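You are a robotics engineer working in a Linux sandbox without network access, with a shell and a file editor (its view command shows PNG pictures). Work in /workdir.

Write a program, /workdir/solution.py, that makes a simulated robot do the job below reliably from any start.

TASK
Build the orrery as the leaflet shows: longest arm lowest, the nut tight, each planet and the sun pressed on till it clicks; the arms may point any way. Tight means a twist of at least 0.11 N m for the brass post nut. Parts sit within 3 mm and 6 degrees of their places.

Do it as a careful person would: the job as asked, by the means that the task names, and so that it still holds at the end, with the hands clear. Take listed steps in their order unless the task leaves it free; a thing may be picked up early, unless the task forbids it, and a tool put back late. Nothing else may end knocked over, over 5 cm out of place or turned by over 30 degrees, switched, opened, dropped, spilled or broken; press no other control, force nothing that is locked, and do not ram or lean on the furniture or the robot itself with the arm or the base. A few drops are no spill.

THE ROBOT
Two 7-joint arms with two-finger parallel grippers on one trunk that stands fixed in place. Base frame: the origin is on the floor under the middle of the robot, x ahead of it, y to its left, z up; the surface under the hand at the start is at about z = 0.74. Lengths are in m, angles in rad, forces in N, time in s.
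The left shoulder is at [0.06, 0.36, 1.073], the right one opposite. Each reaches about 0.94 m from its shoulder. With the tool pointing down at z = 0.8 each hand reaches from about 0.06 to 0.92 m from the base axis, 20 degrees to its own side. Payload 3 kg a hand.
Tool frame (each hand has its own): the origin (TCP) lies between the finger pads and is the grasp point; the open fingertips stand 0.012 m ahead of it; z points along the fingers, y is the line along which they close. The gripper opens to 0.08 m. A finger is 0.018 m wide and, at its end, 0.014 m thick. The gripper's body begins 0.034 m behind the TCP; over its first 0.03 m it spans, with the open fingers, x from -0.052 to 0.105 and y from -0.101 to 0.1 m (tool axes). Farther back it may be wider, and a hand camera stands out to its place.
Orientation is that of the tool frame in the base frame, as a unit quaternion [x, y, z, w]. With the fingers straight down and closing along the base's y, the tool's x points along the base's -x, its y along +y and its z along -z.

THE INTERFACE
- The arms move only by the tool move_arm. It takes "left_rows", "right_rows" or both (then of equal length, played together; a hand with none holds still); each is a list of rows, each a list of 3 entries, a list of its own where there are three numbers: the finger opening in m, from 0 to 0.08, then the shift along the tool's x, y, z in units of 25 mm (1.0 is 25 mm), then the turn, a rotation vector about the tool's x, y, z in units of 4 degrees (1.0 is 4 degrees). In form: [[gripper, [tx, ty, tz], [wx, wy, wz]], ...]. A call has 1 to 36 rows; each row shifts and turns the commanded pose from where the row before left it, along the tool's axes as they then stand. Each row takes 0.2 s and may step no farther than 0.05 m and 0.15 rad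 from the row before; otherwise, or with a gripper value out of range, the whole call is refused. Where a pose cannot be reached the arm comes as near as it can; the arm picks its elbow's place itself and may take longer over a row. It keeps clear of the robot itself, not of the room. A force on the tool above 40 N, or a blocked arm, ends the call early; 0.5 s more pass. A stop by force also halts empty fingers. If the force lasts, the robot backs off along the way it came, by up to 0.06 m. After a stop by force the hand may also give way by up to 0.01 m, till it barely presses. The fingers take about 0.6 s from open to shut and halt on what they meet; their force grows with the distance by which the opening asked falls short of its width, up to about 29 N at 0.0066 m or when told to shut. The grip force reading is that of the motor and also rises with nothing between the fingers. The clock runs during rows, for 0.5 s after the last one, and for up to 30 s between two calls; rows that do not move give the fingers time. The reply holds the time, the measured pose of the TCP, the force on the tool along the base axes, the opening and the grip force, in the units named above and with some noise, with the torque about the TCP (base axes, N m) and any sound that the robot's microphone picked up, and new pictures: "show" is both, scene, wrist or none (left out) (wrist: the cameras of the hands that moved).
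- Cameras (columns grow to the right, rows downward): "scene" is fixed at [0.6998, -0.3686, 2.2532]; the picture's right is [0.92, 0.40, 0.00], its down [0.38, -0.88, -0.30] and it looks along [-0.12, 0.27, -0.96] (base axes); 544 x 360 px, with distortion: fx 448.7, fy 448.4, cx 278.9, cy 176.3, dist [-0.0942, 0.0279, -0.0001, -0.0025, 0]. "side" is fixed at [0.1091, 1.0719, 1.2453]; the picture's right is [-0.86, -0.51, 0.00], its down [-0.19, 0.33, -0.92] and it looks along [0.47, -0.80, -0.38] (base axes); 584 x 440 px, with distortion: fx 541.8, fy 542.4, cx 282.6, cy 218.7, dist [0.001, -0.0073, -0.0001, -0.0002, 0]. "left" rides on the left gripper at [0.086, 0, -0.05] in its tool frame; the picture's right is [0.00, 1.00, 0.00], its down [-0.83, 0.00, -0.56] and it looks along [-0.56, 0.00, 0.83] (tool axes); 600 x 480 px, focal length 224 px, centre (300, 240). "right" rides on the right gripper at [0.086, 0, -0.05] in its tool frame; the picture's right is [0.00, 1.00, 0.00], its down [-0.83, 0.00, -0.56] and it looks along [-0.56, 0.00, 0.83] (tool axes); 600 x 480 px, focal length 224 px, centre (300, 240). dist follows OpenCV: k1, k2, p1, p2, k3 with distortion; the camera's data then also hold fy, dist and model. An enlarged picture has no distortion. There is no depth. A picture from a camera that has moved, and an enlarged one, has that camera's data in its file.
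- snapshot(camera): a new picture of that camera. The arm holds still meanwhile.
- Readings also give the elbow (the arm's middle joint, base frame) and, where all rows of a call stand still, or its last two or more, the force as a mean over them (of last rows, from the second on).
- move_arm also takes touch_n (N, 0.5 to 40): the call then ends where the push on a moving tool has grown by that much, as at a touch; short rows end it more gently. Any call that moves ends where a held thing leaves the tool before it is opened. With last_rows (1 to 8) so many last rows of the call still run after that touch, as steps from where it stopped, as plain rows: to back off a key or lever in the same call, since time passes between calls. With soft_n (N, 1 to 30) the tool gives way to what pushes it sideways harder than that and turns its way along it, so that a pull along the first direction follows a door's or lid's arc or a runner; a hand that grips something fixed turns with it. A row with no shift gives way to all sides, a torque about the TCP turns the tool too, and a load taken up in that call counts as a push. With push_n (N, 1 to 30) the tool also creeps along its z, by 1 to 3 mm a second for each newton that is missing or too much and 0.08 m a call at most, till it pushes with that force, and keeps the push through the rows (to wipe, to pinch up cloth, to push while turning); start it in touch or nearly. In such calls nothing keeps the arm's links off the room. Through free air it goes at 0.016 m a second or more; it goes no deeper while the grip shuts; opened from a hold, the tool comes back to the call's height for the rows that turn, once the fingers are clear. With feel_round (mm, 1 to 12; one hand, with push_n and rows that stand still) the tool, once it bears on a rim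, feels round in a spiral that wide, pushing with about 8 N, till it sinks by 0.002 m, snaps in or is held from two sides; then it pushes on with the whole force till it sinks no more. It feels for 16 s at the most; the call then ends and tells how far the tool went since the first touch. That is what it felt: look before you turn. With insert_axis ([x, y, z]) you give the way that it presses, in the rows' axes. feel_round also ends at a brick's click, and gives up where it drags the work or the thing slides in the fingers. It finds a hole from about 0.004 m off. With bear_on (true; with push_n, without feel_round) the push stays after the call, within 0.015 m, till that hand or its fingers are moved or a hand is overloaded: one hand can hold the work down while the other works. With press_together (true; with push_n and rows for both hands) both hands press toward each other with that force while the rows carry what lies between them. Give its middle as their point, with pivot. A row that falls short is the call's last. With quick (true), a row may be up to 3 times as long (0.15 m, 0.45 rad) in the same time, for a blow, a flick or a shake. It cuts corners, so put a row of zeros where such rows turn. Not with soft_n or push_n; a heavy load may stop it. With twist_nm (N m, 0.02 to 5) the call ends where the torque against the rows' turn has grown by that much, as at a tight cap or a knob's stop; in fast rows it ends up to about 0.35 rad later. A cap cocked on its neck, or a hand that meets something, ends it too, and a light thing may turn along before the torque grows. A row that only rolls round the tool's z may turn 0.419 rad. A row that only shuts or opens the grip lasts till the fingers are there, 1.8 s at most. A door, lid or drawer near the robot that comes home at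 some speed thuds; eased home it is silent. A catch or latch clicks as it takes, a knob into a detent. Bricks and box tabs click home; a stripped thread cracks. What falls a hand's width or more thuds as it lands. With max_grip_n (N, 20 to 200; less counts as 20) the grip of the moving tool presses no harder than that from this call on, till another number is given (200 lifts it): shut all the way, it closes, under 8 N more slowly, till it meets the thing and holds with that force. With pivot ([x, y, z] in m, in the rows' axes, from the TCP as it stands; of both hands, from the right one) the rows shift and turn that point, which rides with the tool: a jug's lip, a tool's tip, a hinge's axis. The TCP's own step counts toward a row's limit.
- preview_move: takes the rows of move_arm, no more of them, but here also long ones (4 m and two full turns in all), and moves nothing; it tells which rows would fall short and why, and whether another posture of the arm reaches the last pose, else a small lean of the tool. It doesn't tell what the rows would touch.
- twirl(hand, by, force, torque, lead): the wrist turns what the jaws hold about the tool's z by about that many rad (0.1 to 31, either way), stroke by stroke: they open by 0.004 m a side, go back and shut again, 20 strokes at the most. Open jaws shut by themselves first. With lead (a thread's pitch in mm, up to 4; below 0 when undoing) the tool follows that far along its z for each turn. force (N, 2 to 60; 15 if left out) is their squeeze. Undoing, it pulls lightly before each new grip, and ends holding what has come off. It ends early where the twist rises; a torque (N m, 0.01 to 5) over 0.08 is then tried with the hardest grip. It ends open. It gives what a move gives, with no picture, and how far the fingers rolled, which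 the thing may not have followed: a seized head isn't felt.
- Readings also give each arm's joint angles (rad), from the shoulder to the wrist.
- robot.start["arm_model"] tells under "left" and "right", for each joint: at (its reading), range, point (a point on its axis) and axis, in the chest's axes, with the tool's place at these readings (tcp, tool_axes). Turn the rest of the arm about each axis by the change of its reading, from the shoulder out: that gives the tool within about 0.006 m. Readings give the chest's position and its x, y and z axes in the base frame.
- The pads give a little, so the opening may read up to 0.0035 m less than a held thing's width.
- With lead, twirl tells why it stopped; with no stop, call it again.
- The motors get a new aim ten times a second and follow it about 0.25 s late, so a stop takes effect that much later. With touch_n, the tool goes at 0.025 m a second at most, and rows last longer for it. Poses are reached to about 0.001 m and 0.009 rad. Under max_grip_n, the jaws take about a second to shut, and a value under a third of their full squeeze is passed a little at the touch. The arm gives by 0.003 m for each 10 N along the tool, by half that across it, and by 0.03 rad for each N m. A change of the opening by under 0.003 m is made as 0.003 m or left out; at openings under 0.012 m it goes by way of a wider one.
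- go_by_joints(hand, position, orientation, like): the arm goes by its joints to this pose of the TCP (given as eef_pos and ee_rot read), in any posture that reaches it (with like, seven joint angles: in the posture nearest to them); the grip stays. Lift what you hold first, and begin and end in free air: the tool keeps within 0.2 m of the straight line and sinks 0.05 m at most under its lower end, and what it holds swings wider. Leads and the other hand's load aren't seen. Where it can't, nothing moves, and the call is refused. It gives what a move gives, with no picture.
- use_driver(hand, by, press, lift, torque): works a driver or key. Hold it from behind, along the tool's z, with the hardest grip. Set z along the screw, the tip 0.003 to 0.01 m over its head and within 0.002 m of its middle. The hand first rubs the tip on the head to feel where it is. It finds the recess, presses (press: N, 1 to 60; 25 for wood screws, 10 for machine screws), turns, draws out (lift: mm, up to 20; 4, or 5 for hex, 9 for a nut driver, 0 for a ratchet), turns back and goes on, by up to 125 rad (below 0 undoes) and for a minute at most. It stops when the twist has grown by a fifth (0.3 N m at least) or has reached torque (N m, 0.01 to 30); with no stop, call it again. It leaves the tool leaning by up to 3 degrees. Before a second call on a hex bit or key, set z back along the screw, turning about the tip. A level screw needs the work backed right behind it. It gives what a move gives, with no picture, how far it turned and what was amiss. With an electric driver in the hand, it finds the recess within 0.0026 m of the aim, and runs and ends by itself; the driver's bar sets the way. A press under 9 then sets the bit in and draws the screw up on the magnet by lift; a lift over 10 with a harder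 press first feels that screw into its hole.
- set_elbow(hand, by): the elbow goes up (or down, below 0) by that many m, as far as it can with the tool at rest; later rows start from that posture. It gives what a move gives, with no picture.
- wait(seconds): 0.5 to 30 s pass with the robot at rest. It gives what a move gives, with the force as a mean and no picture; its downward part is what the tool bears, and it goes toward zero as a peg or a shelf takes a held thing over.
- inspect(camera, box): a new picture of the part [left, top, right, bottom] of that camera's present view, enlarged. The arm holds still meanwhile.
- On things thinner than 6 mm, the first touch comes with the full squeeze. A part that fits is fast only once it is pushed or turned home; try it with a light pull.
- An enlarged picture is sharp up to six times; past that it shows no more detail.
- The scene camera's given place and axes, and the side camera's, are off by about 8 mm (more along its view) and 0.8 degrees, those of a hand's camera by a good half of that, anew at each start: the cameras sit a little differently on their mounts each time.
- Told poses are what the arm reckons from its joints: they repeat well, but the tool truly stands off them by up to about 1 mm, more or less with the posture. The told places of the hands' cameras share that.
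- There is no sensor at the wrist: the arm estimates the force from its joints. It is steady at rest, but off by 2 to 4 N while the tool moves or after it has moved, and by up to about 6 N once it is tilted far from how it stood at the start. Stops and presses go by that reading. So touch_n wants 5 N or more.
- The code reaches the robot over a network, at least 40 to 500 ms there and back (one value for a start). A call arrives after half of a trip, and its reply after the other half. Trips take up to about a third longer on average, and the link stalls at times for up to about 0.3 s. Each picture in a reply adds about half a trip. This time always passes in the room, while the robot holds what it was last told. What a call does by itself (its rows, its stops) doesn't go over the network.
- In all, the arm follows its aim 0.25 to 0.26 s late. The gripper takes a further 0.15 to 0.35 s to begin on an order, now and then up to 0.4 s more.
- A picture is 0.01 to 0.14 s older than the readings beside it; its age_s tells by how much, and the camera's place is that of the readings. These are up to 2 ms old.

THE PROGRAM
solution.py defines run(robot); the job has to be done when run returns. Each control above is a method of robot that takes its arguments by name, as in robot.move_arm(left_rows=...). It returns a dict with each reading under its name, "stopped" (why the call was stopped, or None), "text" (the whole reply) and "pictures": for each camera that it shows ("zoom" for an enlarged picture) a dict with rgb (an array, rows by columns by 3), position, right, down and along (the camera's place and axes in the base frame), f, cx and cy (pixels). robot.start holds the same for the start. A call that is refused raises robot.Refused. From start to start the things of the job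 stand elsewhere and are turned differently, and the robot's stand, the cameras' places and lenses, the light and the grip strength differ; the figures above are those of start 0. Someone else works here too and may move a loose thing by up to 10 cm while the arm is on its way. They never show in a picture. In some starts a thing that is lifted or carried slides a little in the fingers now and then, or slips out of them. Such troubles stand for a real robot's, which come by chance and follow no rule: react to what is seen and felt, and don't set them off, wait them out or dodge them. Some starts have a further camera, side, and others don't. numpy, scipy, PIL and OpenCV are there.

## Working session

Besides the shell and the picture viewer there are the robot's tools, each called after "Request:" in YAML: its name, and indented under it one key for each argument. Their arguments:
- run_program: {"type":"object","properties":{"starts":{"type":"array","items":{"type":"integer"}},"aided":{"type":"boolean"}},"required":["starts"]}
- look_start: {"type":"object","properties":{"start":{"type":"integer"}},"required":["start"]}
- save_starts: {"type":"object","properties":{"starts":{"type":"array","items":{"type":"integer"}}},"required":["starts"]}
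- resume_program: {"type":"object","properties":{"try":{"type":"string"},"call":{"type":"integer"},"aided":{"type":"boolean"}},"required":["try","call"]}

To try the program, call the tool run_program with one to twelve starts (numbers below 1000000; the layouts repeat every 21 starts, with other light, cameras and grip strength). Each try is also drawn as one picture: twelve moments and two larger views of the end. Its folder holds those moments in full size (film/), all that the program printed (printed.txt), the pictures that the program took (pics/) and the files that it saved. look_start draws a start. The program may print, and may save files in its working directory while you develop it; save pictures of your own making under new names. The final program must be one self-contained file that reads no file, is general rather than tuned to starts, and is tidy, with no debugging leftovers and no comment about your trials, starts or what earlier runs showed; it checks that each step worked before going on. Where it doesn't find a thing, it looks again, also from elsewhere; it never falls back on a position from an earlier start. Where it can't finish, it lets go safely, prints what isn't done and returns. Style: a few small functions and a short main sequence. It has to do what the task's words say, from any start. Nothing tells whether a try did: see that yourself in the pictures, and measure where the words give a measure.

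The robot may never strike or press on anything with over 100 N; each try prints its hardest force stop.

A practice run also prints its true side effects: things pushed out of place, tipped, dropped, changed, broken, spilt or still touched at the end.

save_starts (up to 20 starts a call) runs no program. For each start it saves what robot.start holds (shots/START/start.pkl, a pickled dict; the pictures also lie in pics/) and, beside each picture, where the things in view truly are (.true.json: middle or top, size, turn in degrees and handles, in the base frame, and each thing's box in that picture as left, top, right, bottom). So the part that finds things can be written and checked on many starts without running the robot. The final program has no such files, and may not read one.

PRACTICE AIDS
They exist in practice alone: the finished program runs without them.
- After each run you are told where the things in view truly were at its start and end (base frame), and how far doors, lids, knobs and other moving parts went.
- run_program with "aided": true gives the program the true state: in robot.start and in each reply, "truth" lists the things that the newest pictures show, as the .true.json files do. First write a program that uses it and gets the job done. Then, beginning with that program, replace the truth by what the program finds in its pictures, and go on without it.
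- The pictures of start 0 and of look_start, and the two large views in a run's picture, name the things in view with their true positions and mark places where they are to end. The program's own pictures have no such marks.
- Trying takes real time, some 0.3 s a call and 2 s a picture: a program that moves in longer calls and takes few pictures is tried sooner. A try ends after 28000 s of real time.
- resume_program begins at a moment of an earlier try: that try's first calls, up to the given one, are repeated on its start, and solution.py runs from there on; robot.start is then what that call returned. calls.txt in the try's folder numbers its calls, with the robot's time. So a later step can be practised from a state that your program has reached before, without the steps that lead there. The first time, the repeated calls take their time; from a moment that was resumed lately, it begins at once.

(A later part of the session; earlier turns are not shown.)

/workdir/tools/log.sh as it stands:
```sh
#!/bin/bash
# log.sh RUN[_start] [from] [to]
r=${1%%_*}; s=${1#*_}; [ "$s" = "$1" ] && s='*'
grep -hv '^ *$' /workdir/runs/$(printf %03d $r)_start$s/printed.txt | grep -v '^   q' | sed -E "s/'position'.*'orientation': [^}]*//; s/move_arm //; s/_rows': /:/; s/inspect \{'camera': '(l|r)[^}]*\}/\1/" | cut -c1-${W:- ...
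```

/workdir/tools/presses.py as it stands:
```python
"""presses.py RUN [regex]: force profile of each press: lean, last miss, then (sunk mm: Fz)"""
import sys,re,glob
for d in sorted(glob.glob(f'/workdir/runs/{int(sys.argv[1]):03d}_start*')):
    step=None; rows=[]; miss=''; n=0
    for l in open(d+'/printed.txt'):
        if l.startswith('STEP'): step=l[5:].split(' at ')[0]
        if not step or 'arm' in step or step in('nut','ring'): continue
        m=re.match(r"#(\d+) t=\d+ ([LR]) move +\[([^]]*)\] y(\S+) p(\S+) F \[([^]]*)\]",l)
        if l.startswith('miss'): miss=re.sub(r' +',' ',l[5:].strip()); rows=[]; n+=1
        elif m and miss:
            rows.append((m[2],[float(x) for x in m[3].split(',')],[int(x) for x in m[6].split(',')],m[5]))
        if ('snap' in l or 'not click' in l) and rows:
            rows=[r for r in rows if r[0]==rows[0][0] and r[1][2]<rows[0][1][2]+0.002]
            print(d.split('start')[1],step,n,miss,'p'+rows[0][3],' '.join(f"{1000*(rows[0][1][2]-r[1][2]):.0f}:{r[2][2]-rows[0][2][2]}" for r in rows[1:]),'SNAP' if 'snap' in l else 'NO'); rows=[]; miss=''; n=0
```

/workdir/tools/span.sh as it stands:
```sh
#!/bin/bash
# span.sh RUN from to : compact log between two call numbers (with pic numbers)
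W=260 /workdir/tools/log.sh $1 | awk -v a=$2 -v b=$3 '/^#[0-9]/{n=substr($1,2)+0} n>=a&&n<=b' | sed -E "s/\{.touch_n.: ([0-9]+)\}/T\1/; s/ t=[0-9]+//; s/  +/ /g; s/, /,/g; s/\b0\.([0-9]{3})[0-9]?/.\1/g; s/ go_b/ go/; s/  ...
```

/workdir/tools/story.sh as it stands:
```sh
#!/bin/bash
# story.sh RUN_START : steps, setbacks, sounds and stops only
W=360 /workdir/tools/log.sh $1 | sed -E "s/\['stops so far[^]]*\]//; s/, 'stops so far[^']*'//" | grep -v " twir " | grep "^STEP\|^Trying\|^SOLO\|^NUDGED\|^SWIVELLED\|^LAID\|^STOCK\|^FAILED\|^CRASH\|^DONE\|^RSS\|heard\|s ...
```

Request:
run_program:
  starts: [150,151,152,155,156,157,159,161,162,163,160,166]

```text
start 150: the program ran to its end; ended at 2292 s after 1143 calls; force stops 0; side effects: orrery mars is still touched; picture: runs/067_start150/film.png
truly, at the start (base frame, m): orrery stand middle [0.555, 0.048, 0.811], turned -176.0 degrees; blue neptune arm middle [0.53, 0.292, 0.808], turned 0.0 degrees; teal uranus arm middle [0.518, -0.152, 0.802], turned 0.0 degrees; yellow saturn arm middle [0.595, 0.198, 0.787], turned 162.0 degrees; brown jupiter arm middle [0.467, -0.44, 0.78], turned 175.0 degrees; red mars arm middle [0.365, 0.512, 0.778], turned 93.0 degrees; green earth arm middle [0.458, -0.252, 0.781], turned 0.0 degrees; white venus arm middle [0.685, 0.548, 0.772], turned 108.0 degrees; grey mercury arm middle [0.836, -0.307, 0.762], turned 70.0 degrees; cream planet ring middle [0.673, -0.322, 0.76], turned -90.0 degrees; blue neptune ball middle [0.675, -0.236, 0.757], turned -55.0 degrees; teal uranus ball middle [0.417, 0.184, 0.749], turned -148.0 degrees; yellow saturn ball middle [0.678, -0.071, 0.758], turned -127.0 degrees; brown jupiter ball middle [0.583, 0.453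, 0.762], turned 66.0 degrees; red mars ball middle [0.449, -0.203, 0.755], turned 7.0 degrees; green earth ball middle [0.377, 0.308, 0.747], turned 14.0 degrees
truly, at the end (base frame, m): orrery stand middle [0.486, 0.089, 0.811], turned -171.0 degrees; blue neptune arm middle [0.377, 0.091, 0.835], turned 179.0 degrees; teal uranus arm middle [0.406, 0.034, 0.841], turned -145.0 degrees; yellow saturn arm middle [0.411, 0.114, 0.846], turned 161.0 degrees; brown jupiter arm middle [0.437, 0.056, 0.851], turned -146.0 degrees; red mars arm middle [0.45, 0.117, 0.86], turned 141.0 degrees; green earth arm middle [0.452, 0.078, 0.866], turned -163.0 degrees; white venus arm middle [0.51, 0.081, 0.875], turned -17.0 degrees; grey mercury arm middle [0.472, 0.097, 0.879], turned 148.0 degrees; cream planet ring middle [0.673, -0.322, 0.76], turned -90.0 degrees; blue neptune ball middle [0.675, -0.237, 0.757], turned -55.0 degrees; teal uranus ball middle [0.417, 0.184, 0.749], turned -148.0 degrees; yellow saturn ball middle [0.678, -0.071, 0.758], turned -127.0 degrees; brown jupiter ball middle [0.583, 0.453, 0.762], turned 66.0 degrees; red mars ball middle [0.406, 0.15, 0.904], turned -48.0 degrees; green earth ball middle [0.377, 0.308, 0.747], turned 14.0 degrees
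.1555, 0.9155] y-104 p36 F [3, 0, 5] w 0.0135  
#1140 t=2289 L move  [0.4077, 0.1554, 0.9152] y-104 p36 F [0, 1, 11] w 0.0135  
#1141 t=2290 L move  [0.4081, 0.1557, 0.9145] y-104 p37 F [0, 2, 13] w 0.0135  
#1142 t=2291 L move  [0.4078, 0.1559, 0.9139] y-104 p37 F [1, 2, 15] w 0.0135  
#1143 t=2292 L move  [0.408, 0.1562, 0.9137] y-104 p37 F [2, 1, 16] w 0.0135  
RSS 385 CPU 723
FAILED Budget()

start 151: the program ran to its end; ended at 3032 s after 1565 calls; force stops 0; side effects: none; picture: runs/067_start151/film.png
truly, at the start (base frame, m): orrery stand middle [0.608, 0.002, 0.811], turned -127.0 degrees; blue neptune arm middle [0.62, 0.248, 0.808], turned 0.0 degrees; teal uranus arm middle [0.592, -0.212, 0.802], turned 5.0 degrees; yellow saturn arm middle [0.68, 0.555, 0.787], turned -179.0 degrees; brown jupiter arm middle [0.702, -0.253, 0.789], turned -175.0 degrees; red mars arm middle [0.557, 0.347, 0.787], turned 0.0 degrees; green earth arm middle [0.557, -0.301, 0.781], turned 109.0 degrees; white venus arm middle [0.708, 0.15, 0.767], turned -164.0 degrees; grey mercury arm middle [0.726, -0.52, 0.762], turned 7.0 degrees; cream planet ring middle [0.76, -0.369, 0.76], turned -85.0 degrees; blue neptune ball middle [0.844, -0.456, 0.748], turned -55.0 degrees; teal uranus ball middle [0.525, 0.524, 0.748], turned 7.0 degrees; yellow saturn ball middle [0.75, -0.082, 0.758], turned -105.0 degrees; brown jupiter ball middle [0.461, 0.146, 0.753], turned 108.0 degrees; red mars ball middle [0.613, -0.14, 0.746], turned -10.0 degrees; green earth ball middle [0.589, 0.451, 0.756], turned 151.0 degrees
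truly, at the end (base frame, m): orrery stand middle [0.608, 0.002, 0.811], turned -127.0 degrees; blue neptune arm middle [0.498, -0.005, 0.834], turned -177.0 degrees; teal uranus arm middle [0.527, -0.054, 0.84], turned -145.0 degrees; yellow saturn arm middle [0.531, 0.024, 0.846], turned 163.0 degrees; brown jupiter arm middle [0.561, -0.035, 0.851], turned -141.0 degrees; red mars arm middle [0.563, 0.014, 0.861], turned 163.0 degrees; green earth arm middle [0.578, -0.019, 0.866], turned -145.0 degrees; white venus arm middle [0.631, -0.005, 0.874], turned -14.0 degrees; grey mercury arm middle [0.591, 0.007, 0.879], turned 162.0 degrees; cream planet ring middle [0.446, 0.049, 0.905], turned -7.0 degrees; blue neptune ball middle [0.38, -0.012, 0.896], turned -61.0 degrees; teal uranus ball middle [0.44, -0.114, 0.897], turned -45.0 degrees; yellow saturn ball middle [0.447, 0.049, 0.899], turned -78.0 degrees; brown jupiter ball middle [0.507, -0.077, 0.901], turned 180.0 degrees; red mars ball middle [0.511, 0.029, 0.903], turned -43.0 degrees; green earth ball middle [0.541, -0.044, 0.904], turned 37.0 degrees
 go_b  [0.5343, 0.0729, 1.0318] y-165 p40 F [1, -2, -1] w 0.0414  
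#1562 pic365 left  
seated -0.0003 [ 0.4 -0.3 -0.3] 1.8 w0.97
DONE at call 1562
#1563 t=3027 L go_b  [0.4975, 0.1979, 1.1092] y-113 p18 F [1, -3, -1] w 0.0414  
#1564 t=3029 L go_b  [0.4228, 0.3035, 1.138] y-55 p-1 F [3, -1, -2] w 0.0414  
#1565 t=3031 L go_b  [0.3399, 0.3801, 1.1202] y0 p0 F [2, -2, 0] w 0.0414  
RSS 388 CPU 637

start 152: the program ran to its end; ended at 2607 s after 1115 calls; force stops 0; side effects: none; picture: runs/067_start152/film.png
truly, at the start (base frame, m): orrery stand middle [0.618, 0.076, 0.811], turned 88.0 degrees; blue neptune arm middle [0.63, 0.292, 0.808], turned 0.0 degrees; teal uranus arm middle [0.618, -0.152, 0.802], turned 0.0 degrees; yellow saturn arm middle [0.68, 0.577, 0.792], turned 123.0 degrees; brown jupiter arm middle [0.713, -0.432, 0.78], turned -15.0 degrees; red mars arm middle [0.548, 0.191, 0.778], turned -172.0 degrees; green earth arm middle [0.507, -0.221, 0.781], turned -38.0 degrees; white venus arm middle [0.845, 0.447, 0.767], turned 103.0 degrees; grey mercury arm middle [0.644, -0.08, 0.762], turned -77.0 degrees; cream planet ring middle [0.773, -0.322, 0.76], turned -90.0 degrees; blue neptune ball middle [0.783, -0.088, 0.748], turned -32.0 degrees; teal uranus ball middle [0.639, 0.193, 0.749], turned 174.0 degrees; yellow saturn ball middle [0.494, -0.086, 0.758], turned 18.0 degrees; brown jupiter ball middle [0.796, 0.549, 0.753], turned 155.0 degrees; red mars ball middle [0.759, -0.219, 0.755], turned -49.0 degrees; green earth ball middle [0.761, 0.244, 0.747], turned -107.0 degrees
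truly, at the end (base frame, m): orrery stand middle [0.618, 0.076, 0.811], turned 88.0 degrees; blue neptune arm middle [0.51, 0.061, 0.835], turned -172.0 degrees; teal uranus arm middle [0.535, 0.026, 0.841], turned -149.0 degrees; yellow saturn arm middle [0.547, 0.111, 0.846], turned 153.0 degrees; brown jupiter arm middle [0.568, 0.045, 0.851], turned -148.0 degrees; red mars arm middle [0.577, 0.096, 0.861], turned 153.0 degrees; green earth arm middle [0.586, 0.059, 0.866], turned -153.0 degrees; white venus arm middle [0.642, 0.072, 0.874], turned -8.0 degrees; grey mercury arm middle [0.603, 0.084, 0.879], turned 151.0 degrees; cream planet ring middle [0.773, -0.322, 0.76], turned -90.0 degrees; blue neptune ball middle [0.783, -0.088, 0.748], turned -32.0 degrees; teal uranus ball middle [0.639, 0.193, 0.749], turned 174.0 degrees; yellow saturn ball middle [0.494, -0.086, 0.758], turned 18.0 degrees; brown jupiter ball middle [0.796, 0.549, 0.753], turned 155.0 degrees; red mars ball middle [0.529, 0.12, 0.903], turned -62.0 degrees; green earth ball middle [0.546, 0.04, 0.903], turned -120.0 degrees
ght  
#1112 t=2603 R go_b  [0.855, -0.137, 0.8985] y-3 p20 F [0, -1, 0] w 0.0  
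#1113 t=2605 R go_b  [0.8582, -0.1515, 0.8897] y28 p13 F [-1, 0, 1] w 0.0  
#1114 t=2607 R go_b  [0.864, -0.1602, 0.8903] y60 p20 F [0, 0, 0] w 0.0  
#1115 pic277 right  
close venus True 0.79 [ 0.88  -0.124  0.75 ] 65
Trying again: no hand gets at the venus.
RSS 397 CPU 894
FAILED Failed('the venus would not go on')

start 155: the program ran to its end; ended at 2523 s after 1548 calls; force stops 0; side effects: none; picture: runs/067_start155/film.png
truly, at the start (base frame, m): orrery stand middle [0.522, 0.121, 0.811], turned -94.0 degrees; blue neptune arm middle [0.526, 0.329, 0.808], turned 1.0 degrees; teal uranus arm middle [0.515, -0.088, 0.802], turned 0.0 degrees; yellow saturn arm middle [0.6, 0.38, 0.796], turned -179.0 degrees; brown jupiter arm middle [0.665, 0.083, 0.78], turned 73.0 degrees; red mars arm middle [0.461, 0.427, 0.787], turned 1.0 degrees; green earth arm middle [0.427, -0.015, 0.772], turned -169.0 degrees; white venus arm middle [0.72, 0.603, 0.767], turned 95.0 degrees; grey mercury arm middle [0.453, -0.363, 0.762], turned -9.0 degrees; cream planet ring middle [0.671, -0.257, 0.76], turned -90.0 degrees; blue neptune ball middle [0.462, -0.222, 0.757], turned -165.0 degrees; teal uranus ball middle [0.73, 0.368, 0.749], turned -115.0 degrees; yellow saturn ball middle [0.592, -0.363, 0.758], turned 152.0 degrees; brown jupiter ball middle [0.546, 0.509, 0.765], turned 62.0 degrees; red mars ball middle [0.678, -0.358, 0.746], turned 131.0 degrees; green earth ball middle [0.724, 0.466, 0.747], turned 98.0 degrees
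truly, at the end (base frame, m): orrery stand middle [0.521, 0.121, 0.811], turned -94.0 degrees; blue neptune arm middle [0.412, 0.117, 0.835], turned -178.0 degrees; teal uranus arm middle [0.436, 0.074, 0.841], turned -151.0 degrees; yellow saturn arm middle [0.451, 0.158, 0.846], turned 151.0 degrees; brown jupiter arm middle [0.474, 0.085, 0.851], turned -142.0 degrees; red mars arm middle [0.481, 0.142, 0.861], turned 151.0 degrees; green earth arm middle [0.488, 0.107, 0.866], turned -157.0 degrees; white venus arm middle [0.546, 0.119, 0.874], turned -4.0 degrees; grey mercury arm middle [0.506, 0.129, 0.879], turned 151.0 degrees; cream planet ring middle [0.373, 0.2, 0.906], turned -95.0 degrees; blue neptune ball middle [0.294, 0.113, 0.897], turned -29.0 degrees; teal uranus ball middle [0.343, 0.024, 0.898], turned -42.0 degrees; yellow saturn ball middle [0.374, 0.2, 0.9], turned 119.0 degrees; brown jupiter ball middle [0.42, 0.045, 0.902], turned 75.0 degrees; red mars ball middle [0.433, 0.168, 0.903], turned -62.0 degrees; green earth ball middle [0.446, 0.091, 0.904], turned -121.0 degrees
4 pic377 left  
seated -0.0002 [ 0.  -0.7 -0.2] 0.6 w0.98
DONE at call 1544
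#1545 t=2518 L go_b  [0.422, 0.2312, 1.0819] y-159 p16 F [0, -1, 0] w 0.0416  
#1546 t=2520 L go_b  [0.4013, 0.2901, 1.1059] y-105 p-1 F [0, -4, 0] w 0.0416  
#1547 t=2522 L go_b  [0.3719, 0.34, 1.118] y-52 p-6 F [0, 0, 0] w 0.0416  
#1548 t=2523 L go_b  [0.34, 0.3803, 1.12] y0 p0 F [1, -1, -2] w 0.0416  
RSS 400 CPU 591

start 156: the program ran to its end; ended at 2737 s after 1576 calls; force stops 0; side effects: none; picture: runs/067_start156/film.png
truly, at the start (base frame, m): orrery stand middle [0.537, 0.116, 0.811], turned -119.0 degrees; blue neptune arm middle [0.53, 0.342, 0.808], turned 0.0 degrees; teal uranus arm middle [0.518, -0.102, 0.802], turned 0.0 degrees; yellow saturn arm middle [0.605, 0.392, 0.796], turned 180.0 degrees; brown jupiter arm middle [0.625, -0.152, 0.789], turned 180.0 degrees; red mars arm middle [0.468, 0.442, 0.787], turned 0.0 degrees; green earth arm middle [0.46, -0.362, 0.772], turned 1.0 degrees; white venus arm middle [0.673, 0.183, 0.767], turned -88.0 degrees; grey mercury arm middle [0.79, -0.14, 0.762], turned -156.0 degrees; cream planet ring middle [0.673, -0.272, 0.76], turned -90.0 degrees; blue neptune ball middle [0.609, -0.049, 0.748], turned 59.0 degrees; teal uranus ball middle [0.61, 0.271, 0.749], turned 51.0 degrees; yellow saturn ball middle [0.467, -0.24, 0.767], turned 119.0 degrees; brown jupiter ball middle [0.688, 0.6, 0.753], turned 101.0 degrees; red mars ball middle [0.746, -0.292, 0.746], turned -134.0 degrees; green earth ball middle [0.416, 0.403, 0.756], turned -9.0 degrees
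truly, at the end (base frame, m): orrery stand middle [0.537, 0.117, 0.811], turned -118.0 degrees; blue neptune arm middle [0.427, 0.117, 0.835], turned 180.0 degrees; teal uranus arm middle [0.449, 0.074, 0.841], turned -154.0 degrees; yellow saturn arm middle [0.468, 0.157, 0.846], turned 149.0 degrees; brown jupiter arm middle [0.483, 0.091, 0.851], turned -154.0 degrees; red mars arm middle [0.497, 0.139, 0.862], turned 149.0 degrees; green earth arm middle [0.503, 0.103, 0.866], turned -157.0 degrees; white venus arm middle [0.56, 0.123, 0.874], turned 16.0 degrees; grey mercury arm middle [0.52, 0.122, 0.879], turned 163.0 degrees; cream planet ring middle [0.391, 0.201, 0.905], turned -91.0 degrees; blue neptune ball middle [0.309, 0.117, 0.897], turned 131.0 degrees; teal uranus ball middle [0.354, 0.029, 0.898], turned 68.0 degrees; yellow saturn ball middle [0.392, 0.201, 0.899], turned 86.0 degrees; brown jupiter ball middle [0.422, 0.062, 0.901], turned -177.0 degrees; red mars ball middle [0.45, 0.166, 0.903], turned -54.0 degrees; green earth ball middle [0.462, 0.086, 0.903], turned 42.0 degrees
2 pic366 left  
seated -0.0003 [ 0.2 -0.  -0.3] 0.1 w0.98
DONE at call 1572
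#1573 t=2731 L go_b  [0.4402, 0.2453, 1.0856] y-148 p16 F [0, 0, -1] w 0.0414  
#1574 t=2733 L go_b  [0.4118, 0.2995, 1.11] y-97 p0 F [0, 1, 1] w 0.0414  
#1575 t=2735 L go_b  [0.376, 0.3449, 1.1208] y-48 p-5 F [2, 1, 2] w 0.0414  
#1576 t=2736 L go_b  [0.3399, 0.3799, 1.1203] y0 p0 F [1, 0, 2] w 0.0414  
RSS 400 CPU 626

start 157: the program ran to its end; ended at 2706 s after 1490 calls; force stops 0; side effects: none; picture: runs/067_start157/film.png
truly, at the start (base frame, m): orrery stand middle [0.613, 0.018, 0.811], turned -87.0 degrees; blue neptune arm middle [0.63, 0.242, 0.808], turned 0.0 degrees; teal uranus arm middle [0.618, -0.202, 0.802], turned 0.0 degrees; yellow saturn arm middle [0.79, 0.553, 0.787], turned 164.0 degrees; brown jupiter arm middle [0.645, -0.121, 0.78], turned 167.0 degrees; red mars arm middle [0.523, 0.314, 0.787], turned 13.0 degrees; green earth arm middle [0.575, -0.413, 0.781], turned -25.0 degrees; white venus arm middle [0.586, 0.154, 0.767], turned 124.0 degrees; grey mercury arm middle [0.704, -0.313, 0.771], turned -172.0 degrees; cream planet ring middle [0.773, -0.372, 0.76], turned -90.0 degrees; blue neptune ball middle [0.491, -0.054, 0.748], turned 133.0 degrees; teal uranus ball middle [0.55, 0.371, 0.758], turned -87.0 degrees; yellow saturn ball middle [0.768, -0.198, 0.767], turned -80.0 degrees; brown jupiter ball middle [0.668, 0.174, 0.753], turned -3.0 degrees; red mars ball middle [0.497, -0.335, 0.755], turned 110.0 degrees; green earth ball middle [0.517, 0.205, 0.747], turned -137.0 degrees
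truly, at the end (base frame, m): orrery stand middle [0.613, 0.018, 0.811], turned -86.0 degrees; blue neptune arm middle [0.503, 0.02, 0.834], turned 179.0 degrees; teal uranus arm middle [0.528, -0.03, 0.84], turned -150.0 degrees; yellow saturn arm middle [0.539, 0.047, 0.846], turned 158.0 degrees; brown jupiter arm middle [0.561, -0.012, 0.851], turned -150.0 degrees; red mars arm middle [0.57, 0.035, 0.861], turned 158.0 degrees; green earth arm middle [0.582, -0.002, 0.866], turned -147.0 degrees; white venus arm middle [0.637, 0.016, 0.874], turned -3.0 degrees; grey mercury arm middle [0.597, 0.024, 0.879], turned 157.0 degrees; cream planet ring middle [0.456, 0.08, 0.905], turned -96.0 degrees; blue neptune ball middle [0.385, 0.021, 0.896], turned 172.0 degrees; teal uranus ball middle [0.435, -0.081, 0.897], turned 63.0 degrees; yellow saturn ball middle [0.457, 0.08, 0.899], turned -1.0 degrees; brown jupiter ball middle [0.503, -0.045, 0.901], turned 61.0 degrees; red mars ball middle [0.52, 0.054, 0.903], turned -47.0 degrees; green earth ball middle [0.545, -0.026, 0.903], turned 22.0 degrees
1 left  
seated -0.0002 [ 0.2 -0.7 -0.2] 0.8 w0.98
DONE at call 1486
#1487 t=2701 L go_b  [0.5064, 0.164, 1.1067] y-148 p17 F [-1, -2, 2] w 0.0413  
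#1488 t=2703 L go_b  [0.4622, 0.2549, 1.139] y-98 p2 F [1, -1, 2] w 0.0413  
#1489 t=2705 L go_b  [0.4021, 0.3281, 1.1427] y-48 p-4 F [-2, -1, 1] w 0.0413  
#1490 t=2706 L go_b  [0.3403, 0.3801, 1.1197] y0 p-0 F [2, -1, 3] w 0.0413  
RSS 399 CPU 623

start 159: the program ran to its end; ended at 2880 s after 1421 calls; force stops 0; side effects: none; picture: runs/067_start159/film.png
truly, at the start (base frame, m): orrery stand middle [0.51, 0.138, 0.811], turned 114.0 degrees; blue neptune arm middle [0.48, 0.342, 0.808], turned 0.0 degrees; teal uranus arm middle [0.468, -0.102, 0.802], turned 0.0 degrees; yellow saturn arm middle [0.675, 0.633, 0.749], turned -2.0 degrees; brown jupiter arm middle [0.665, -0.372, 0.78], turned -34.0 degrees; red mars arm middle [0.478, 0.661, 0.778], turned 77.0 degrees; green earth arm middle [0.321, -0.339, 0.777], turned -112.0 degrees; white venus arm middle [0.682, 0.394, 0.773], turned 4.0 degrees; grey mercury arm middle [0.517, -0.37, 0.762], turned 9.0 degrees; cream planet ring middle [0.623, -0.272, 0.76], turned -90.0 degrees; blue neptune ball middle [0.699, -0.285, 0.748], turned -59.0 degrees; teal uranus ball middle [0.47, 0.292, 0.749], turned -148.0 degrees; yellow saturn ball middle [0.707, -0.148, 0.758], turned -10.0 degrees; brown jupiter ball middle [0.402, 0.591, 0.753], turned -30.0 degrees; red mars ball middle [0.464, -0.266, 0.755], turned -21.0 degrees; green earth ball middle [0.36, 0.389, 0.756], turned -92.0 degrees
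truly, at the end (base frame, m): orrery stand middle [0.51, 0.137, 0.811], turned 114.0 degrees; blue neptune arm middle [0.4, 0.135, 0.835], turned -179.0 degrees; teal uranus arm middle [0.423, 0.092, 0.84], turned -152.0 degrees; yellow saturn arm middle [0.436, 0.169, 0.846], turned 156.0 degrees; brown jupiter arm middle [0.458, 0.107, 0.851], turned -149.0 degrees; red mars arm middle [0.467, 0.155, 0.862], turned 157.0 degrees; green earth arm middle [0.477, 0.121, 0.866], turned -152.0 degrees; white venus arm middle [0.534, 0.136, 0.874], turned -2.0 degrees; grey mercury arm middle [0.494, 0.144, 0.879], turned 155.0 degrees; cream planet ring middle [0.355, 0.203, 0.905], turned -6.0 degrees; blue neptune ball middle [0.282, 0.133, 0.897], turned 50.0 degrees; teal uranus ball middle [0.33, 0.043, 0.898], turned 14.0 degrees; yellow saturn ball middle [0.355, 0.203, 0.899], turned 87.0 degrees; brown jupiter ball middle [0.4, 0.073, 0.901], turned 176.0 degrees; red mars ball middle [0.417, 0.175, 0.904], turned 7.0 degrees; green earth ball middle [0.438, 0.101, 0.904], turned 57.0 degrees
=2872 L go_b  [0.379, 0.2996, 1.056] y-105 p54 F [1, 2, -1] w 0.0415  
#1418 pic344 left  
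seated -0.0002 [ 0.2  0.2 -0.2] 1.6 w0.97
DONE at call 1418
#1419 t=2876 L go_b  [0.3554, 0.3199, 1.0664] y-78 p29 F [1, 1, -2] w 0.0415  
#1420 t=2878 L go_b  [0.3442, 0.3494, 1.0861] y-37 p3 F [2, 2, 0] w 0.0415  
#1421 t=2880 L go_b  [0.3403, 0.3803, 1.1201] y0 p0 F [1, 3, -1] w 0.0415  
RSS 397 CPU 574

start 161: the program ran to its end; ended at 2960 s after 1665 calls; force stops 0; side effects: none; picture: runs/067_start161/film.png
truly, at the start (base frame, m): orrery stand middle [0.697, 0.085, 0.811], turned -138.0 degrees; blue neptune arm middle [0.617, 0.334, 0.808], turned 0.0 degrees; teal uranus arm middle [0.618, -0.102, 0.802], turned 0.0 degrees; yellow saturn arm middle [0.834, 0.622, 0.787], turned 157.0 degrees; brown jupiter arm middle [0.915, -0.31, 0.78], turned 124.0 degrees; red mars arm middle [0.537, 0.653, 0.778], turned 108.0 degrees; green earth arm middle [0.498, -0.041, 0.772], turned -16.0 degrees; white venus arm middle [0.61, 0.629, 0.767], turned 111.0 degrees; grey mercury arm middle [0.781, -0.057, 0.762], turned -178.0 degrees; cream planet ring middle [0.773, -0.272, 0.76], turned -90.0 degrees; blue neptune ball middle [0.729, -0.391, 0.748], turned -12.0 degrees; teal uranus ball middle [0.724, 0.239, 0.749], turned -91.0 degrees; yellow saturn ball middle [0.799, -0.4, 0.756], turned 86.0 degrees; brown jupiter ball middle [0.745, 0.478, 0.762], turned 7.0 degrees; red mars ball middle [0.566, -0.005, 0.746], turned -46.0 degrees; green earth ball middle [0.465, 0.287, 0.747], turned -19.0 degrees
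truly, at the end (base frame, m): orrery stand middle [0.697, 0.085, 0.811], turned -138.0 degrees; blue neptune arm middle [0.588, 0.071, 0.834], turned -173.0 degrees; teal uranus arm middle [0.613, 0.036, 0.841], turned -149.0 degrees; yellow saturn arm middle [0.627, 0.122, 0.846], turned 151.0 degrees; brown jupiter arm middle [0.642, 0.061, 0.851], turned -156.0 degrees; red mars arm middle [0.656, 0.106, 0.861], turned 151.0 degrees; green earth arm middle [0.663, 0.071, 0.866], turned -156.0 degrees; white venus arm middle [0.721, 0.083, 0.874], turned -4.0 degrees; grey mercury arm middle [0.682, 0.093, 0.879], turned 151.0 degrees; cream planet ring middle [0.548, 0.163, 0.906], turned -14.0 degrees; blue neptune ball middle [0.471, 0.057, 0.896], turned -35.0 degrees; teal uranus ball middle [0.521, -0.017, 0.898], turned 119.0 degrees; yellow saturn ball middle [0.549, 0.163, 0.9], turned -42.0 degrees; brown jupiter ball middle [0.58, 0.034, 0.901], turned -167.0 degrees; red mars ball middle [0.608, 0.131, 0.903], turned -62.0 degrees; green earth ball middle [0.622, 0.053, 0.903], turned -142.0 degrees
go_b  [0.5244, 0.2529, 1.0342] y-75 p40 F [1, -2, -1] w 0.0414  
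#1662 pic377 left  
seated -0.0004 [-0.1  0.1 -0.4] 0.6 w0.98
DONE at call 1662
#1663 t=2956 L go_b  [0.4661, 0.2774, 1.0773] y-58 p28 F [0, -2, -2] w 0.0414  
#1664 t=2958 L go_b  [0.4034, 0.3213, 1.1016] y-31 p10 F [0, -1, -1] w 0.0414  
#1665 t=2960 L go_b  [0.3397, 0.3798, 1.1198] y0 p-0 F [0, -2, -1] w 0.0414  
RSS 400 CPU 587

start 162: the program ran to its end; ended at 2651 s after 1481 calls; force stops 0; side effects: none; picture: runs/067_start162/film.png
truly, at the start (base frame, m): orrery stand middle [0.577, 0.046, 0.811], turned -179.0 degrees; blue neptune arm middle [0.58, 0.242, 0.808], turned 0.0 degrees; teal uranus arm middle [0.568, -0.202, 0.802], turned 0.0 degrees; yellow saturn arm middle [0.655, 0.292, 0.796], turned 180.0 degrees; brown jupiter arm middle [0.675, -0.252, 0.789], turned 180.0 degrees; red mars arm middle [0.607, 0.488, 0.785], turned -79.0 degrees; green earth arm middle [0.637, -0.108, 0.772], turned 11.0 degrees; white venus arm middle [0.744, 0.358, 0.776], turned 168.0 degrees; grey mercury arm middle [0.547, -0.529, 0.762], turned 170.0 degrees; cream planet ring middle [0.723, -0.372, 0.76], turned -90.0 degrees; blue neptune ball middle [0.759, -0.452, 0.748], turned -89.0 degrees; teal uranus ball middle [0.481, 0.322, 0.758], turned -179.0 degrees; yellow saturn ball middle [0.528, -0.094, 0.758], turned -170.0 degrees; brown jupiter ball middle [0.735, 0.481, 0.753], turned 178.0 degrees; red mars ball middle [0.623, -0.44, 0.746], turned -111.0 degrees; green earth ball middle [0.708, 0.041, 0.747], turned 96.0 degrees
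truly, at the end (base frame, m): orrery stand middle [0.577, 0.046, 0.811], turned -179.0 degrees; blue neptune arm middle [0.467, 0.051, 0.834], turned 177.0 degrees; teal uranus arm middle [0.489, 0.004, 0.84], turned -154.0 degrees; yellow saturn arm middle [0.52, 0.101, 0.846], turned 135.0 degrees; brown jupiter arm middle [0.524, 0.019, 0.851], turned -152.0 degrees; red mars arm middle [0.535, 0.065, 0.861], turned 155.0 degrees; green earth arm middle [0.544, 0.03, 0.866], turned -154.0 degrees; white venus arm middle [0.601, 0.042, 0.874], turned -10.0 degrees; grey mercury arm middle [0.561, 0.051, 0.879], turned 161.0 degrees; cream planet ring middle [0.456, 0.161, 0.906], turned -89.0 degrees; blue neptune ball middle [0.35, 0.057, 0.896], turned -39.0 degrees; teal uranus ball middle [0.394, -0.041, 0.898], turned 20.0 degrees; yellow saturn ball middle [0.456, 0.161, 0.9], turned -107.0 degrees; brown jupiter ball middle [0.464, -0.011, 0.901], turned 42.0 degrees; red mars ball middle [0.486, 0.087, 0.903], turned -93.0 degrees; green earth ball middle [0.504, 0.011, 0.904], turned -128.0 degrees
354 left  
seated -0.0002 [-0.3 -0.5 -0.2] 0.1 w0.99
DONE at call 1477
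#1478 t=2645 L go_b  [0.4895, 0.2081, 1.0989] y-160 p16 F [0, 1, -1] w 0.0416  
#1479 t=2647 L go_b  [0.4462, 0.2804, 1.1288] y-105 p-0 F [1, 1, 0] w 0.0416  
#1480 t=2649 L go_b  [0.3931, 0.3381, 1.1352] y-52 p-5 F [2, 1, 0] w 0.0416  
#1481 t=2651 L go_b  [0.3401, 0.3794, 1.1202] y0 p0 F [1, 0, 0] w 0.0416  
RSS 397 CPU 630

start 163: the program ran to its end; ended at 2740 s after 1540 calls; force stops 0; side effects: none; picture: runs/067_start163/film.png
truly, at the start (base frame, m): orrery stand middle [0.666, 0.003, 0.811], turned 51.0 degrees; blue neptune arm middle [0.63, 0.242, 0.808], turned 0.0 degrees; teal uranus arm middle [0.618, -0.202, 0.802], turned 0.0 degrees; yellow saturn arm middle [0.705, 0.292, 0.796], turned -180.0 degrees; brown jupiter arm middle [0.813, -0.243, 0.789], turned -17.0 degrees; red mars arm middle [0.517, 0.332, 0.787], turned 150.0 degrees; green earth arm middle [0.531, -0.264, 0.781], turned -157.0 degrees; white venus arm middle [0.757, 0.161, 0.767], turned -149.0 degrees; grey mercury arm middle [0.734, -0.455, 0.762], turned 163.0 degrees; cream planet ring middle [0.773, -0.372, 0.76], turned -90.0 degrees; blue neptune ball middle [0.62, -0.141, 0.748], turned 134.0 degrees; teal uranus ball middle [0.655, 0.161, 0.749], turned 147.0 degrees; yellow saturn ball middle [0.534, -0.421, 0.767], turned -133.0 degrees; brown jupiter ball middle [0.498, 0.17, 0.753], turned -29.0 degrees; red mars ball middle [0.757, -0.322, 0.755], turned -52.0 degrees; green earth ball middle [0.693, 0.488, 0.747], turned 50.0 degrees
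truly, at the end (base frame, m): orrery stand middle [0.666, 0.003, 0.811], turned 51.0 degrees; blue neptune arm middle [0.556, -0.003, 0.834], turned -177.0 degrees; teal uranus arm middle [0.582, -0.048, 0.84], turned -148.0 degrees; yellow saturn arm middle [0.59, 0.028, 0.846], turned 160.0 degrees; brown jupiter arm middle [0.618, -0.033, 0.851], turned -143.0 degrees; red mars arm middle [0.622, 0.017, 0.862], turned 161.0 degrees; green earth arm middle [0.636, -0.019, 0.866], turned -143.0 degrees; white venus arm middle [0.69, 0.003, 0.874], turned 2.0 degrees; grey mercury arm middle [0.649, 0.007, 0.879], turned 163.0 degrees; cream planet ring middle [0.506, 0.056, 0.906], turned -85.0 degrees; blue neptune ball middle [0.438, -0.01, 0.897], turned -21.0 degrees; teal uranus ball middle [0.492, -0.103, 0.897], turned 77.0 degrees; yellow saturn ball middle [0.507, 0.056, 0.9], turned 105.0 degrees; brown jupiter ball middle [0.564, -0.074, 0.901], turned -169.0 degrees; red mars ball middle [0.57, 0.033, 0.904], turned -49.0 degrees; green earth ball middle [0.6, -0.045, 0.903], turned -126.0 degrees
6 pic391 left  
seated 0.0001 [0.4 0.1 0.1] 1.4 w0.97
DONE at call 1536
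#1537 t=2734 L go_b  [0.5522, 0.1484, 1.121] y-148 p17 F [-2, -1, 0] w 0.0413  
#1538 t=2736 L go_b  [0.4954, 0.2486, 1.159] y-98 p2 F [-1, -4, 1] w 0.0413  
#1539 t=2738 L go_b  [0.4172, 0.3272, 1.1579] y-48 p-4 F [0, 0, 4] w 0.0413  
#1540 t=2740 L go_b  [0.34, 0.3802, 1.1208] y-0 p0 F [-1, 0, 2] w 0.0413  
RSS 386 CPU 627

start 160: the program ran to its end; ended at 2567 s after 1408 calls; force stops 0; side effects: none; picture: runs/067_start160/film.png
truly, at the start (base frame, m): orrery stand middle [0.623, 0.127, 0.811], turned -95.0 degrees; blue neptune arm middle [0.58, 0.342, 0.808], turned 0.0 degrees; teal uranus arm middle [0.565, -0.116, 0.802], turned -4.0 degrees; yellow saturn arm middle [0.77, 0.411, 0.795], turned -178.0 degrees; brown jupiter arm middle [0.676, -0.009, 0.78], turned 161.0 degrees; red mars arm middle [0.416, 0.549, 0.778], turned 92.0 degrees; green earth arm middle [0.484, -0.182, 0.781], turned -145.0 degrees; white venus arm middle [0.696, 0.489, 0.776], turned 82.0 degrees; grey mercury arm middle [0.463, 0.037, 0.762], turned 152.0 degrees; cream planet ring middle [0.708, -0.296, 0.76], turned -94.0 degrees; blue neptune ball middle [0.482, -0.346, 0.748], turned 174.0 degrees; teal uranus ball middle [0.735, 0.313, 0.755], turned -98.0 degrees; yellow saturn ball middle [0.551, -0.248, 0.765], turned 130.0 degrees; brown jupiter ball middle [0.782, 0.531, 0.753], turned -122.0 degrees; red mars ball middle [0.524, -0.349, 0.746], turned -140.0 degrees; green earth ball middle [0.51, 0.307, 0.75], turned 74.0 degrees
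truly, at the end (base frame, m): orrery stand middle [0.623, 0.127, 0.811], turned -94.0 degrees; blue neptune arm middle [0.514, 0.121, 0.834], turned -177.0 degrees; teal uranus arm middle [0.537, 0.082, 0.84], turned -152.0 degrees; yellow saturn arm middle [0.554, 0.166, 0.846], turned 150.0 degrees; brown jupiter arm middle [0.57, 0.101, 0.851], turned -154.0 degrees; red mars arm middle [0.583, 0.149, 0.862], turned 150.0 degrees; green earth arm middle [0.59, 0.114, 0.866], turned -158.0 degrees; white venus arm middle [0.648, 0.124, 0.874], turned -7.0 degrees; grey mercury arm middle [0.609, 0.135, 0.879], turned 149.0 degrees; cream planet ring middle [0.476, 0.208, 0.905], turned -5.0 degrees; blue neptune ball middle [0.396, 0.113, 0.896], turned -34.0 degrees; teal uranus ball middle [0.444, 0.033, 0.898], turned 115.0 degrees; yellow saturn ball middle [0.477, 0.208, 0.899], turned 28.0 degrees; brown jupiter ball middle [0.509, 0.072, 0.902], turned 49.0 degrees; red mars ball middle [0.536, 0.175, 0.903], turned -124.0 degrees; green earth ball middle [0.548, 0.097, 0.903], turned -13.0 degrees
3 left  
seated -0.0003 [-0.3 -0.6 -0.3] 0.8 w0.97
DONE at call 1404
#1405 t=2561 L go_b  [0.5233, 0.2343, 1.0999] y-161 p21 F [-2, 1, -2] w 0.0415  
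#1406 t=2563 L go_b  [0.4673, 0.2981, 1.137] y-105 p-1 F [0, 1, -1] w 0.0415  
#1407 t=2565 L go_b  [0.4014, 0.347, 1.1436] y-52 p-8 F [1, 3, -1] w 0.0415  
#1408 t=2567 L go_b  [0.3397, 0.3802, 1.1203] y0 p0 F [-1, 0, 0] w 0.0415  
RSS 386 CPU 607

start 166: the program ran to its end; ended at 3112 s after 1476 calls; force stops 0; side effects: none; picture: runs/067_start166/film.png
truly, at the start (base frame, m): orrery stand middle [0.592, 0.067, 0.811], turned 33.0 degrees; blue neptune arm middle [0.58, 0.292, 0.808], turned 0.0 degrees; teal uranus arm middle [0.568, -0.152, 0.802], turned 0.0 degrees; yellow saturn arm middle [0.881, 0.413, 0.787], turned -76.0 degrees; brown jupiter arm middle [0.58, -0.091, 0.78], turned -164.0 degrees; red mars arm middle [0.528, 0.343, 0.787], turned 166.0 degrees; green earth arm middle [0.472, -0.223, 0.781], turned -140.0 degrees; white venus arm middle [0.451, 0.233, 0.767], turned -146.0 degrees; grey mercury arm middle [0.439, -0.041, 0.762], turned 102.0 degrees; cream planet ring middle [0.723, -0.322, 0.76], turned -90.0 degrees; blue neptune ball middle [0.579, -0.304, 0.757], turned 71.0 degrees; teal uranus ball middle [0.644, 0.508, 0.758], turned 31.0 degrees; yellow saturn ball middle [0.487, -0.396, 0.758], turned 141.0 degrees; brown jupiter ball middle [0.592, 0.544, 0.753], turned 35.0 degrees; red mars ball middle [0.797, -0.356, 0.746], turned -35.0 degrees; green earth ball middle [0.683, 0.398, 0.756], turned 102.0 degrees
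truly, at the end (base frame, m): orrery stand middle [0.592, 0.067, 0.811], turned 33.0 degrees; blue neptune arm middle [0.482, 0.064, 0.834], turned -178.0 degrees; teal uranus arm middle [0.512, 0.011, 0.84], turned -144.0 degrees; yellow saturn arm middle [0.514, 0.087, 0.846], turned 165.0 degrees; brown jupiter arm middle [0.547, 0.028, 0.851], turned -138.0 degrees; red mars arm middle [0.547, 0.079, 0.862], turned 164.0 degrees; green earth arm middle [0.562, 0.045, 0.866], turned -142.0 degrees; white venus arm middle [0.616, 0.067, 0.874], turned 1.0 degrees; grey mercury arm middle [0.575, 0.072, 0.879], turned 162.0 degrees; cream planet ring middle [0.429, 0.108, 0.905], turned -88.0 degrees; blue neptune ball middle [0.364, 0.06, 0.896], turned -18.0 degrees; teal uranus ball middle [0.426, -0.05, 0.898], turned 3.0 degrees; yellow saturn ball middle [0.429, 0.108, 0.899], turned -172.0 degrees; brown jupiter ball middle [0.496, -0.017, 0.901], turned 16.0 degrees; red mars ball middle [0.495, 0.092, 0.904], turned -44.0 degrees; green earth ball middle [0.527, 0.019, 0.904], turned 64.0 degrees
338 left  
seated 0.0001 [ 0.1 -0.3  0.1] 0.5 w0.97
DONE at call 1472
#1473 t=3106 L go_b  [0.4799, 0.1825, 1.0979] y-148 p17 F [0, 0, -2] w 0.0414  
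#1474 t=3108 L go_b  [0.4426, 0.2651, 1.1275] y-98 p1 F [2, 1, -3] w 0.0414  
#1475 t=3110 L go_b  [0.3923, 0.3307, 1.1344] y-48 p-4 F [4, 1, -2] w 0.0414  
#1476 t=3112 L go_b  [0.3397, 0.3802, 1.1202] y0 p0 F [4, 0, -2] w 0.0414  
RSS 386 CPU 599
```

```bash
cd /workdir; for s in 150 152 151 155 156 157 159 161 162 163 160 166; do echo "== $s"; tools/story.sh 67_$s | sed -E 's/(\|[a-z ]+ [0-9]+ (LAID |2x LAID |SOLO )*)+(\|[a-z ]+ [0-9]+)/\3/g; s/STOCK missing \[\] //; s/RSS.*CPU [0-9]+//'; done; cd tools; python3 presses.py 67 | python3 -c "
import sys,re,collections,numpy as np
d=collections.defaultdict(list)
for l in sys.stdin:
    w=l.split(); f=[int(x.split(':')[1]) for x in w if re.match(r'-?\d+:-?\d+$',x)]
    if f: d[w[1]].append((max(f),w[-1]))
for k,v in d.items(): print(k,*sorted(a for a,b in v if b=='SNAP'),'NO',[a for a,b in v if b!='SNAP'])
"
```

```text
== 150
|mars 663 LAID SOLO !mars did not click. SOLO !right hand finds no room. SOLO !mars has turned too far. LAID @809R stopped !mars has left fingers. !right hand finds no clear way to [0.43  0.111 0.943]. LAID SOLO !mars did not click. SOLO !mars has turned too far. SOLO !mars cannot be lined up. LAID SWIVELLED neptune arm -9 True SWIVELLED jupiter arm -14 True SWIVELLED mars arm 9 True SWIVELLED venus arm 10 True SWIVELLED mercury arm -9 True SOLO !mars cannot be lined up. SOLO  FAILED Budget() 
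== 152
|saturn arm 206 @221L stopped !saturn arm has left fingers. |venus arm 457 !venus arm has turned too far. |nut 581 @597L stopped !nut has left fingers. LAID |venus 956 @970R stopped LAID @997R stopped !venus has left fingers. 16x !no hand gets at venus.  FAILED Failed('the venus would not go on') 
== 151
|saturn arm 200 @239L stopped |nut 546 !nut cannot be made out. @580L stopped LAID |jupiter 1307 !jupiter has turned too far. LAID !jupiter did not click. |ring 1512 DONE at call 1562  
== 155
|jupiter arm 229 @245L stopped !jupiter arm has left fingers. |jupiter 1321 @1339L stopped !jupiter has left fingers. |ring 1489 DONE at call 1544  
== 156
|nut 473 @504L stopped |sun 564 @582L stopped !sun has left fingers. LAID |neptune 1065 @1091R stopped !neptune has left fingers. @1132R thud, thud !neptune has left fingers. SWIVELLED earth arm 12 True SWIVELLED venus arm 176 False SWIVELLED venus arm 88 False |jupiter 1413 SWIVELLED venus arm -21 True |ring 1522 DONE at call 1572  
== 157
|jupiter arm 275 @304R stopped |earth arm 367 @384R stopped !earth arm has left fingers. |earth 789 !earth has turned too far. |neptune 1025 @1057R stopped !neptune has left fingers. LAID |ring 1435 DONE at call 1486  
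== 159
|uranus arm 118 !uranus arm cannot be made out. |ring 1363 DONE at call 1418  
== 161
|neptune arm 83 @102L thud !sun has left fingers. 2x LAID |nut 576 !fingers did not get nut. @632L stopped |ring 1614 DONE at call 1662  
== 162
|mars 681 @697R stopped NUDGED mars |mercury 978 !right hand finds no clear way to [ 0.67  -0.132  0.817]. LAID SOLO |ring 1435 DONE at call 1477  
== 163
|mercury arm 459 !mercury arm cannot be made out. |nut 583 !fingers did not get nut. @648L stopped @692L stopped |ring 1481 DONE at call 1536  
== 160
|mars 660 @676R stopped |ring 1352 DONE at call 1404  
== 166
|jupiter 1325 SWIVELLED mercury arm -28 True |ring 1425 DONE at call 1472  
sun 15 15 16 16 17 18 19 19 20 20 20 21 NO []
mars 5 5 6 7 8 9 9 10 11 13 20 NO [24, 22]
earth 5 5 7 8 9 9 9 10 10 11 19 NO []
venus 6 6 7 8 8 9 9 9 11 12 NO []
mercury 5 6 6 7 7 8 11 11 13 16 NO []
neptune 5 5 6 6 7 8 8 9 10 13 NO []
uranus 4 6 6 7 7 7 7 8 8 10 NO []
saturn 11 12 13 14 15 16 16 16 17 18 NO []
jupiter 11 12 14 15 15 16 18 18 18 19 NO [28]
```

```bash
cd /workdir && ls -l --time-style=full-iso runs/067_start150 runs/067_start166 runs/066_start126 | cut -c30-100; C=100 tools/span.sh 67_152 956 1040
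```

```text
249 1970-01-01 00:00:00.000000000 +0000 calls.txt
096 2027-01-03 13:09:49.926468355 +0000 film
888 1970-01-01 00:00:00.000000000 +0000 film.png
643 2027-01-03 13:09:00.182466257 +0000 log.pkl
864 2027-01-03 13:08:53.825095113 +0000 pics
162 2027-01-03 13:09:00.186466257 +0000 printed.txt
817 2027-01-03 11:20:54.092329740 +0000 solution.py



400 1970-01-01 00:00:00.000000000 +0000 calls.txt
096 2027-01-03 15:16:41.626789404 +0000 film
127 1970-01-01 00:00:00.000000000 +0000 film.png
937 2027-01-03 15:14:16.110783266 +0000 log.pkl
480 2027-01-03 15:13:13.199772029 +0000 pics
710 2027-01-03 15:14:16.110783266 +0000 printed.txt
434 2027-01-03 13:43:26.219950834 +0000 solution.py



584 1970-01-01 00:00:00.000000000 +0000 calls.txt
096 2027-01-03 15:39:08.922846231 +0000 film
095 1970-01-01 00:00:00.000000000 +0000 film.png
876 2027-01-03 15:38:19.126844130 +0000 log.pkl
672 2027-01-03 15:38:12.934649382 +0000 pics
306 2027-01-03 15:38:19.130844130 +0000 printed.txt
434 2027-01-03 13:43:09.365498979 +0000 solution.py
pic236l;seated -.000 [-0.2 0.3 -0. ] 2.2 w0.83;STEP venus at call 956;#957 L go [.457,.241,1.1022] y-43 p16;#958 L go [.340,.379,1.1199] y0 p-0;#959 R go [.493,-.308,1.0423] y-7 p12;#960 R go [.525,-.118,.892] y-0 p20;pic237r;#962 R go [.551,-.135,.892] y31 p11;#963 R go [.565,-.144,.892] y65 p0;#964 R go [.570,-.141,.892] y99 p0;#965 R go [.570,-.127,.896] y135 p10;pic238r;close venus True 0.81 [ .566 -.114 .749] 98;#967 R [.570,-.127,.896] y135 p10 cpu5;#968 R go [.568,-.122,.857] y104 p-1;#969 R go [.565,-.114,0.82] y74 p-11;#970 R T9 [.565,-.114,.760] y74 p-11 ["stopped in row 3 (right hand): the force on the tool changed;#971 R [.565,-.114,.760] y74 p-11;#972 R T12 [.564,-.114,.820] y74 p-11;#973 R go [.656,-.172,.827] y30 p21;#974 R T9 [.656,-.172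,.767] y30 p21;#975 R [.656,-.172,.767] y30 p21;#976 R [.641,-.180,0.81] y30 p21;LAID;#977 R go [.624,-.188,.898] y30 p20;pic239r;#979 R go [.644,-.172,.894] y75 p11;#980 R go [.658,-.167,.896] y121 p6;#981 R go [.667,-.173,.902] y165 p10;pic240r;close venus True 0.79 [ .662 -.169 .759] 65;#983 R [.667,-.173,.902] y165 p10 cpu5;#984 R go [.670,-.169,.883] y129 p10;#985 R go [.670,-.166,.862] y90 p-3;#986 R go [.667,-.167,.843] y49 p-21;#987 R go [.662,-.169,.824] y15 p-33;#988 R T9 [.662,-.169,.764] y15 p-33;#989 R [.662,-.169,.764] y15 p-33;#990 R T12 [.662,-.169,.824] y15 p-33;#991 R go [.683,-.304,.809] y15 p-33;#992 L [.340,.379,1.1201] y-0 p-0;#993 L go [.465,.276,1.1071] y25 p-29;#994 L go [.602,.176,1.0222] y55 p-67;#995 L go [.686,.111,.864] y75 p-99;pic241l;#997 R go [.692,-.250,.823] y30 p-26 ['stopped (right hand): the held thing left the tool; the comma;!the venus has left the fingers.;#998 R go [.694,-.239,.887] y33 p-2;#999 R go [.656,-.269,.957] y30 p20;pic242r;#1001 R go [.677,-.254,.955] y76 p11;#1002 R go [.691,-.249,.957] y121 p7;#1003 R go [.698,-.254,.961] y165 p10;pic243r;close venus False 0.11 [ .692 -.249 .818] 59;#1005 R go [.636,-.217,1.0738] y150 p-20;pic244r;#1007 R go [.592,-.308,1.0342] y99 p7;#1008 R go [.540,-.401,1.0033] y45 p30;pic245r;#1010 R go [.738,-.315,.981] y52 p30;#1011 R go [.852,-.179,.878] y60 p30;pic246r;#1013 R go [.857,-.158,.885] y37 p21;#1014 R go [.865,-.140,.896] y11 p18;#1015 R go [.876,-.125,.915] y-15 p24;pic247r;close venus True 0.80 [ 0.88 -.124 0.75 ] 69;!no hand gets at the venus.;#1017 R go [.819,-.112,.858] y-15 p16 cpu27;pic248r;#1019 R go [.829,-.146,.860] y14 p10;#1020 R go [.844,-.169,.874] y46 p22;#1021 R go [.865,-.190,.906] y75 p44;pic249r;close venus True 0.80 [ 0.88 -.123 .749] 65;!no hand gets at the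 venus.;#1023 R go [.852,-.176,.883] y44 p22 cpu25;#1024 R go [.846,-.137,.889] y15 p20;pic250r;#1026 R go [.838,-.186,.845] y35 p18;#1027 R go [.836,-.215,.824] y59 p35;#1028 R go [.851,-.243,.832] y75 p60;pic251r;close venus True 0.82 [ 0.88 -.124 .749] 68;!no hand gets at the venus.;#1030 R go [.852,-.181,.881] y60 p30 cpu22;pic252r;#1032 R go [.848,-.170,.884] y34 p20;#1033 R go [.849,-.151,.897] y8 p22;#1034 R go [.847,-.118,.914] y-15 p34;pic253r;close venus True 0.81 [ 0.88 -.124 0.75 ] 65;!no hand gets at the venus.;#1036 R go [.846,-.118,.890] y-15 p20 cpu23;pic254r;#1038 R go [.839,-.160,.868] y15 p11;#1039 R go [.840,-.187,.867] y49 p27;#1040 R go [.858,-.215,.892] y75 p54;
```

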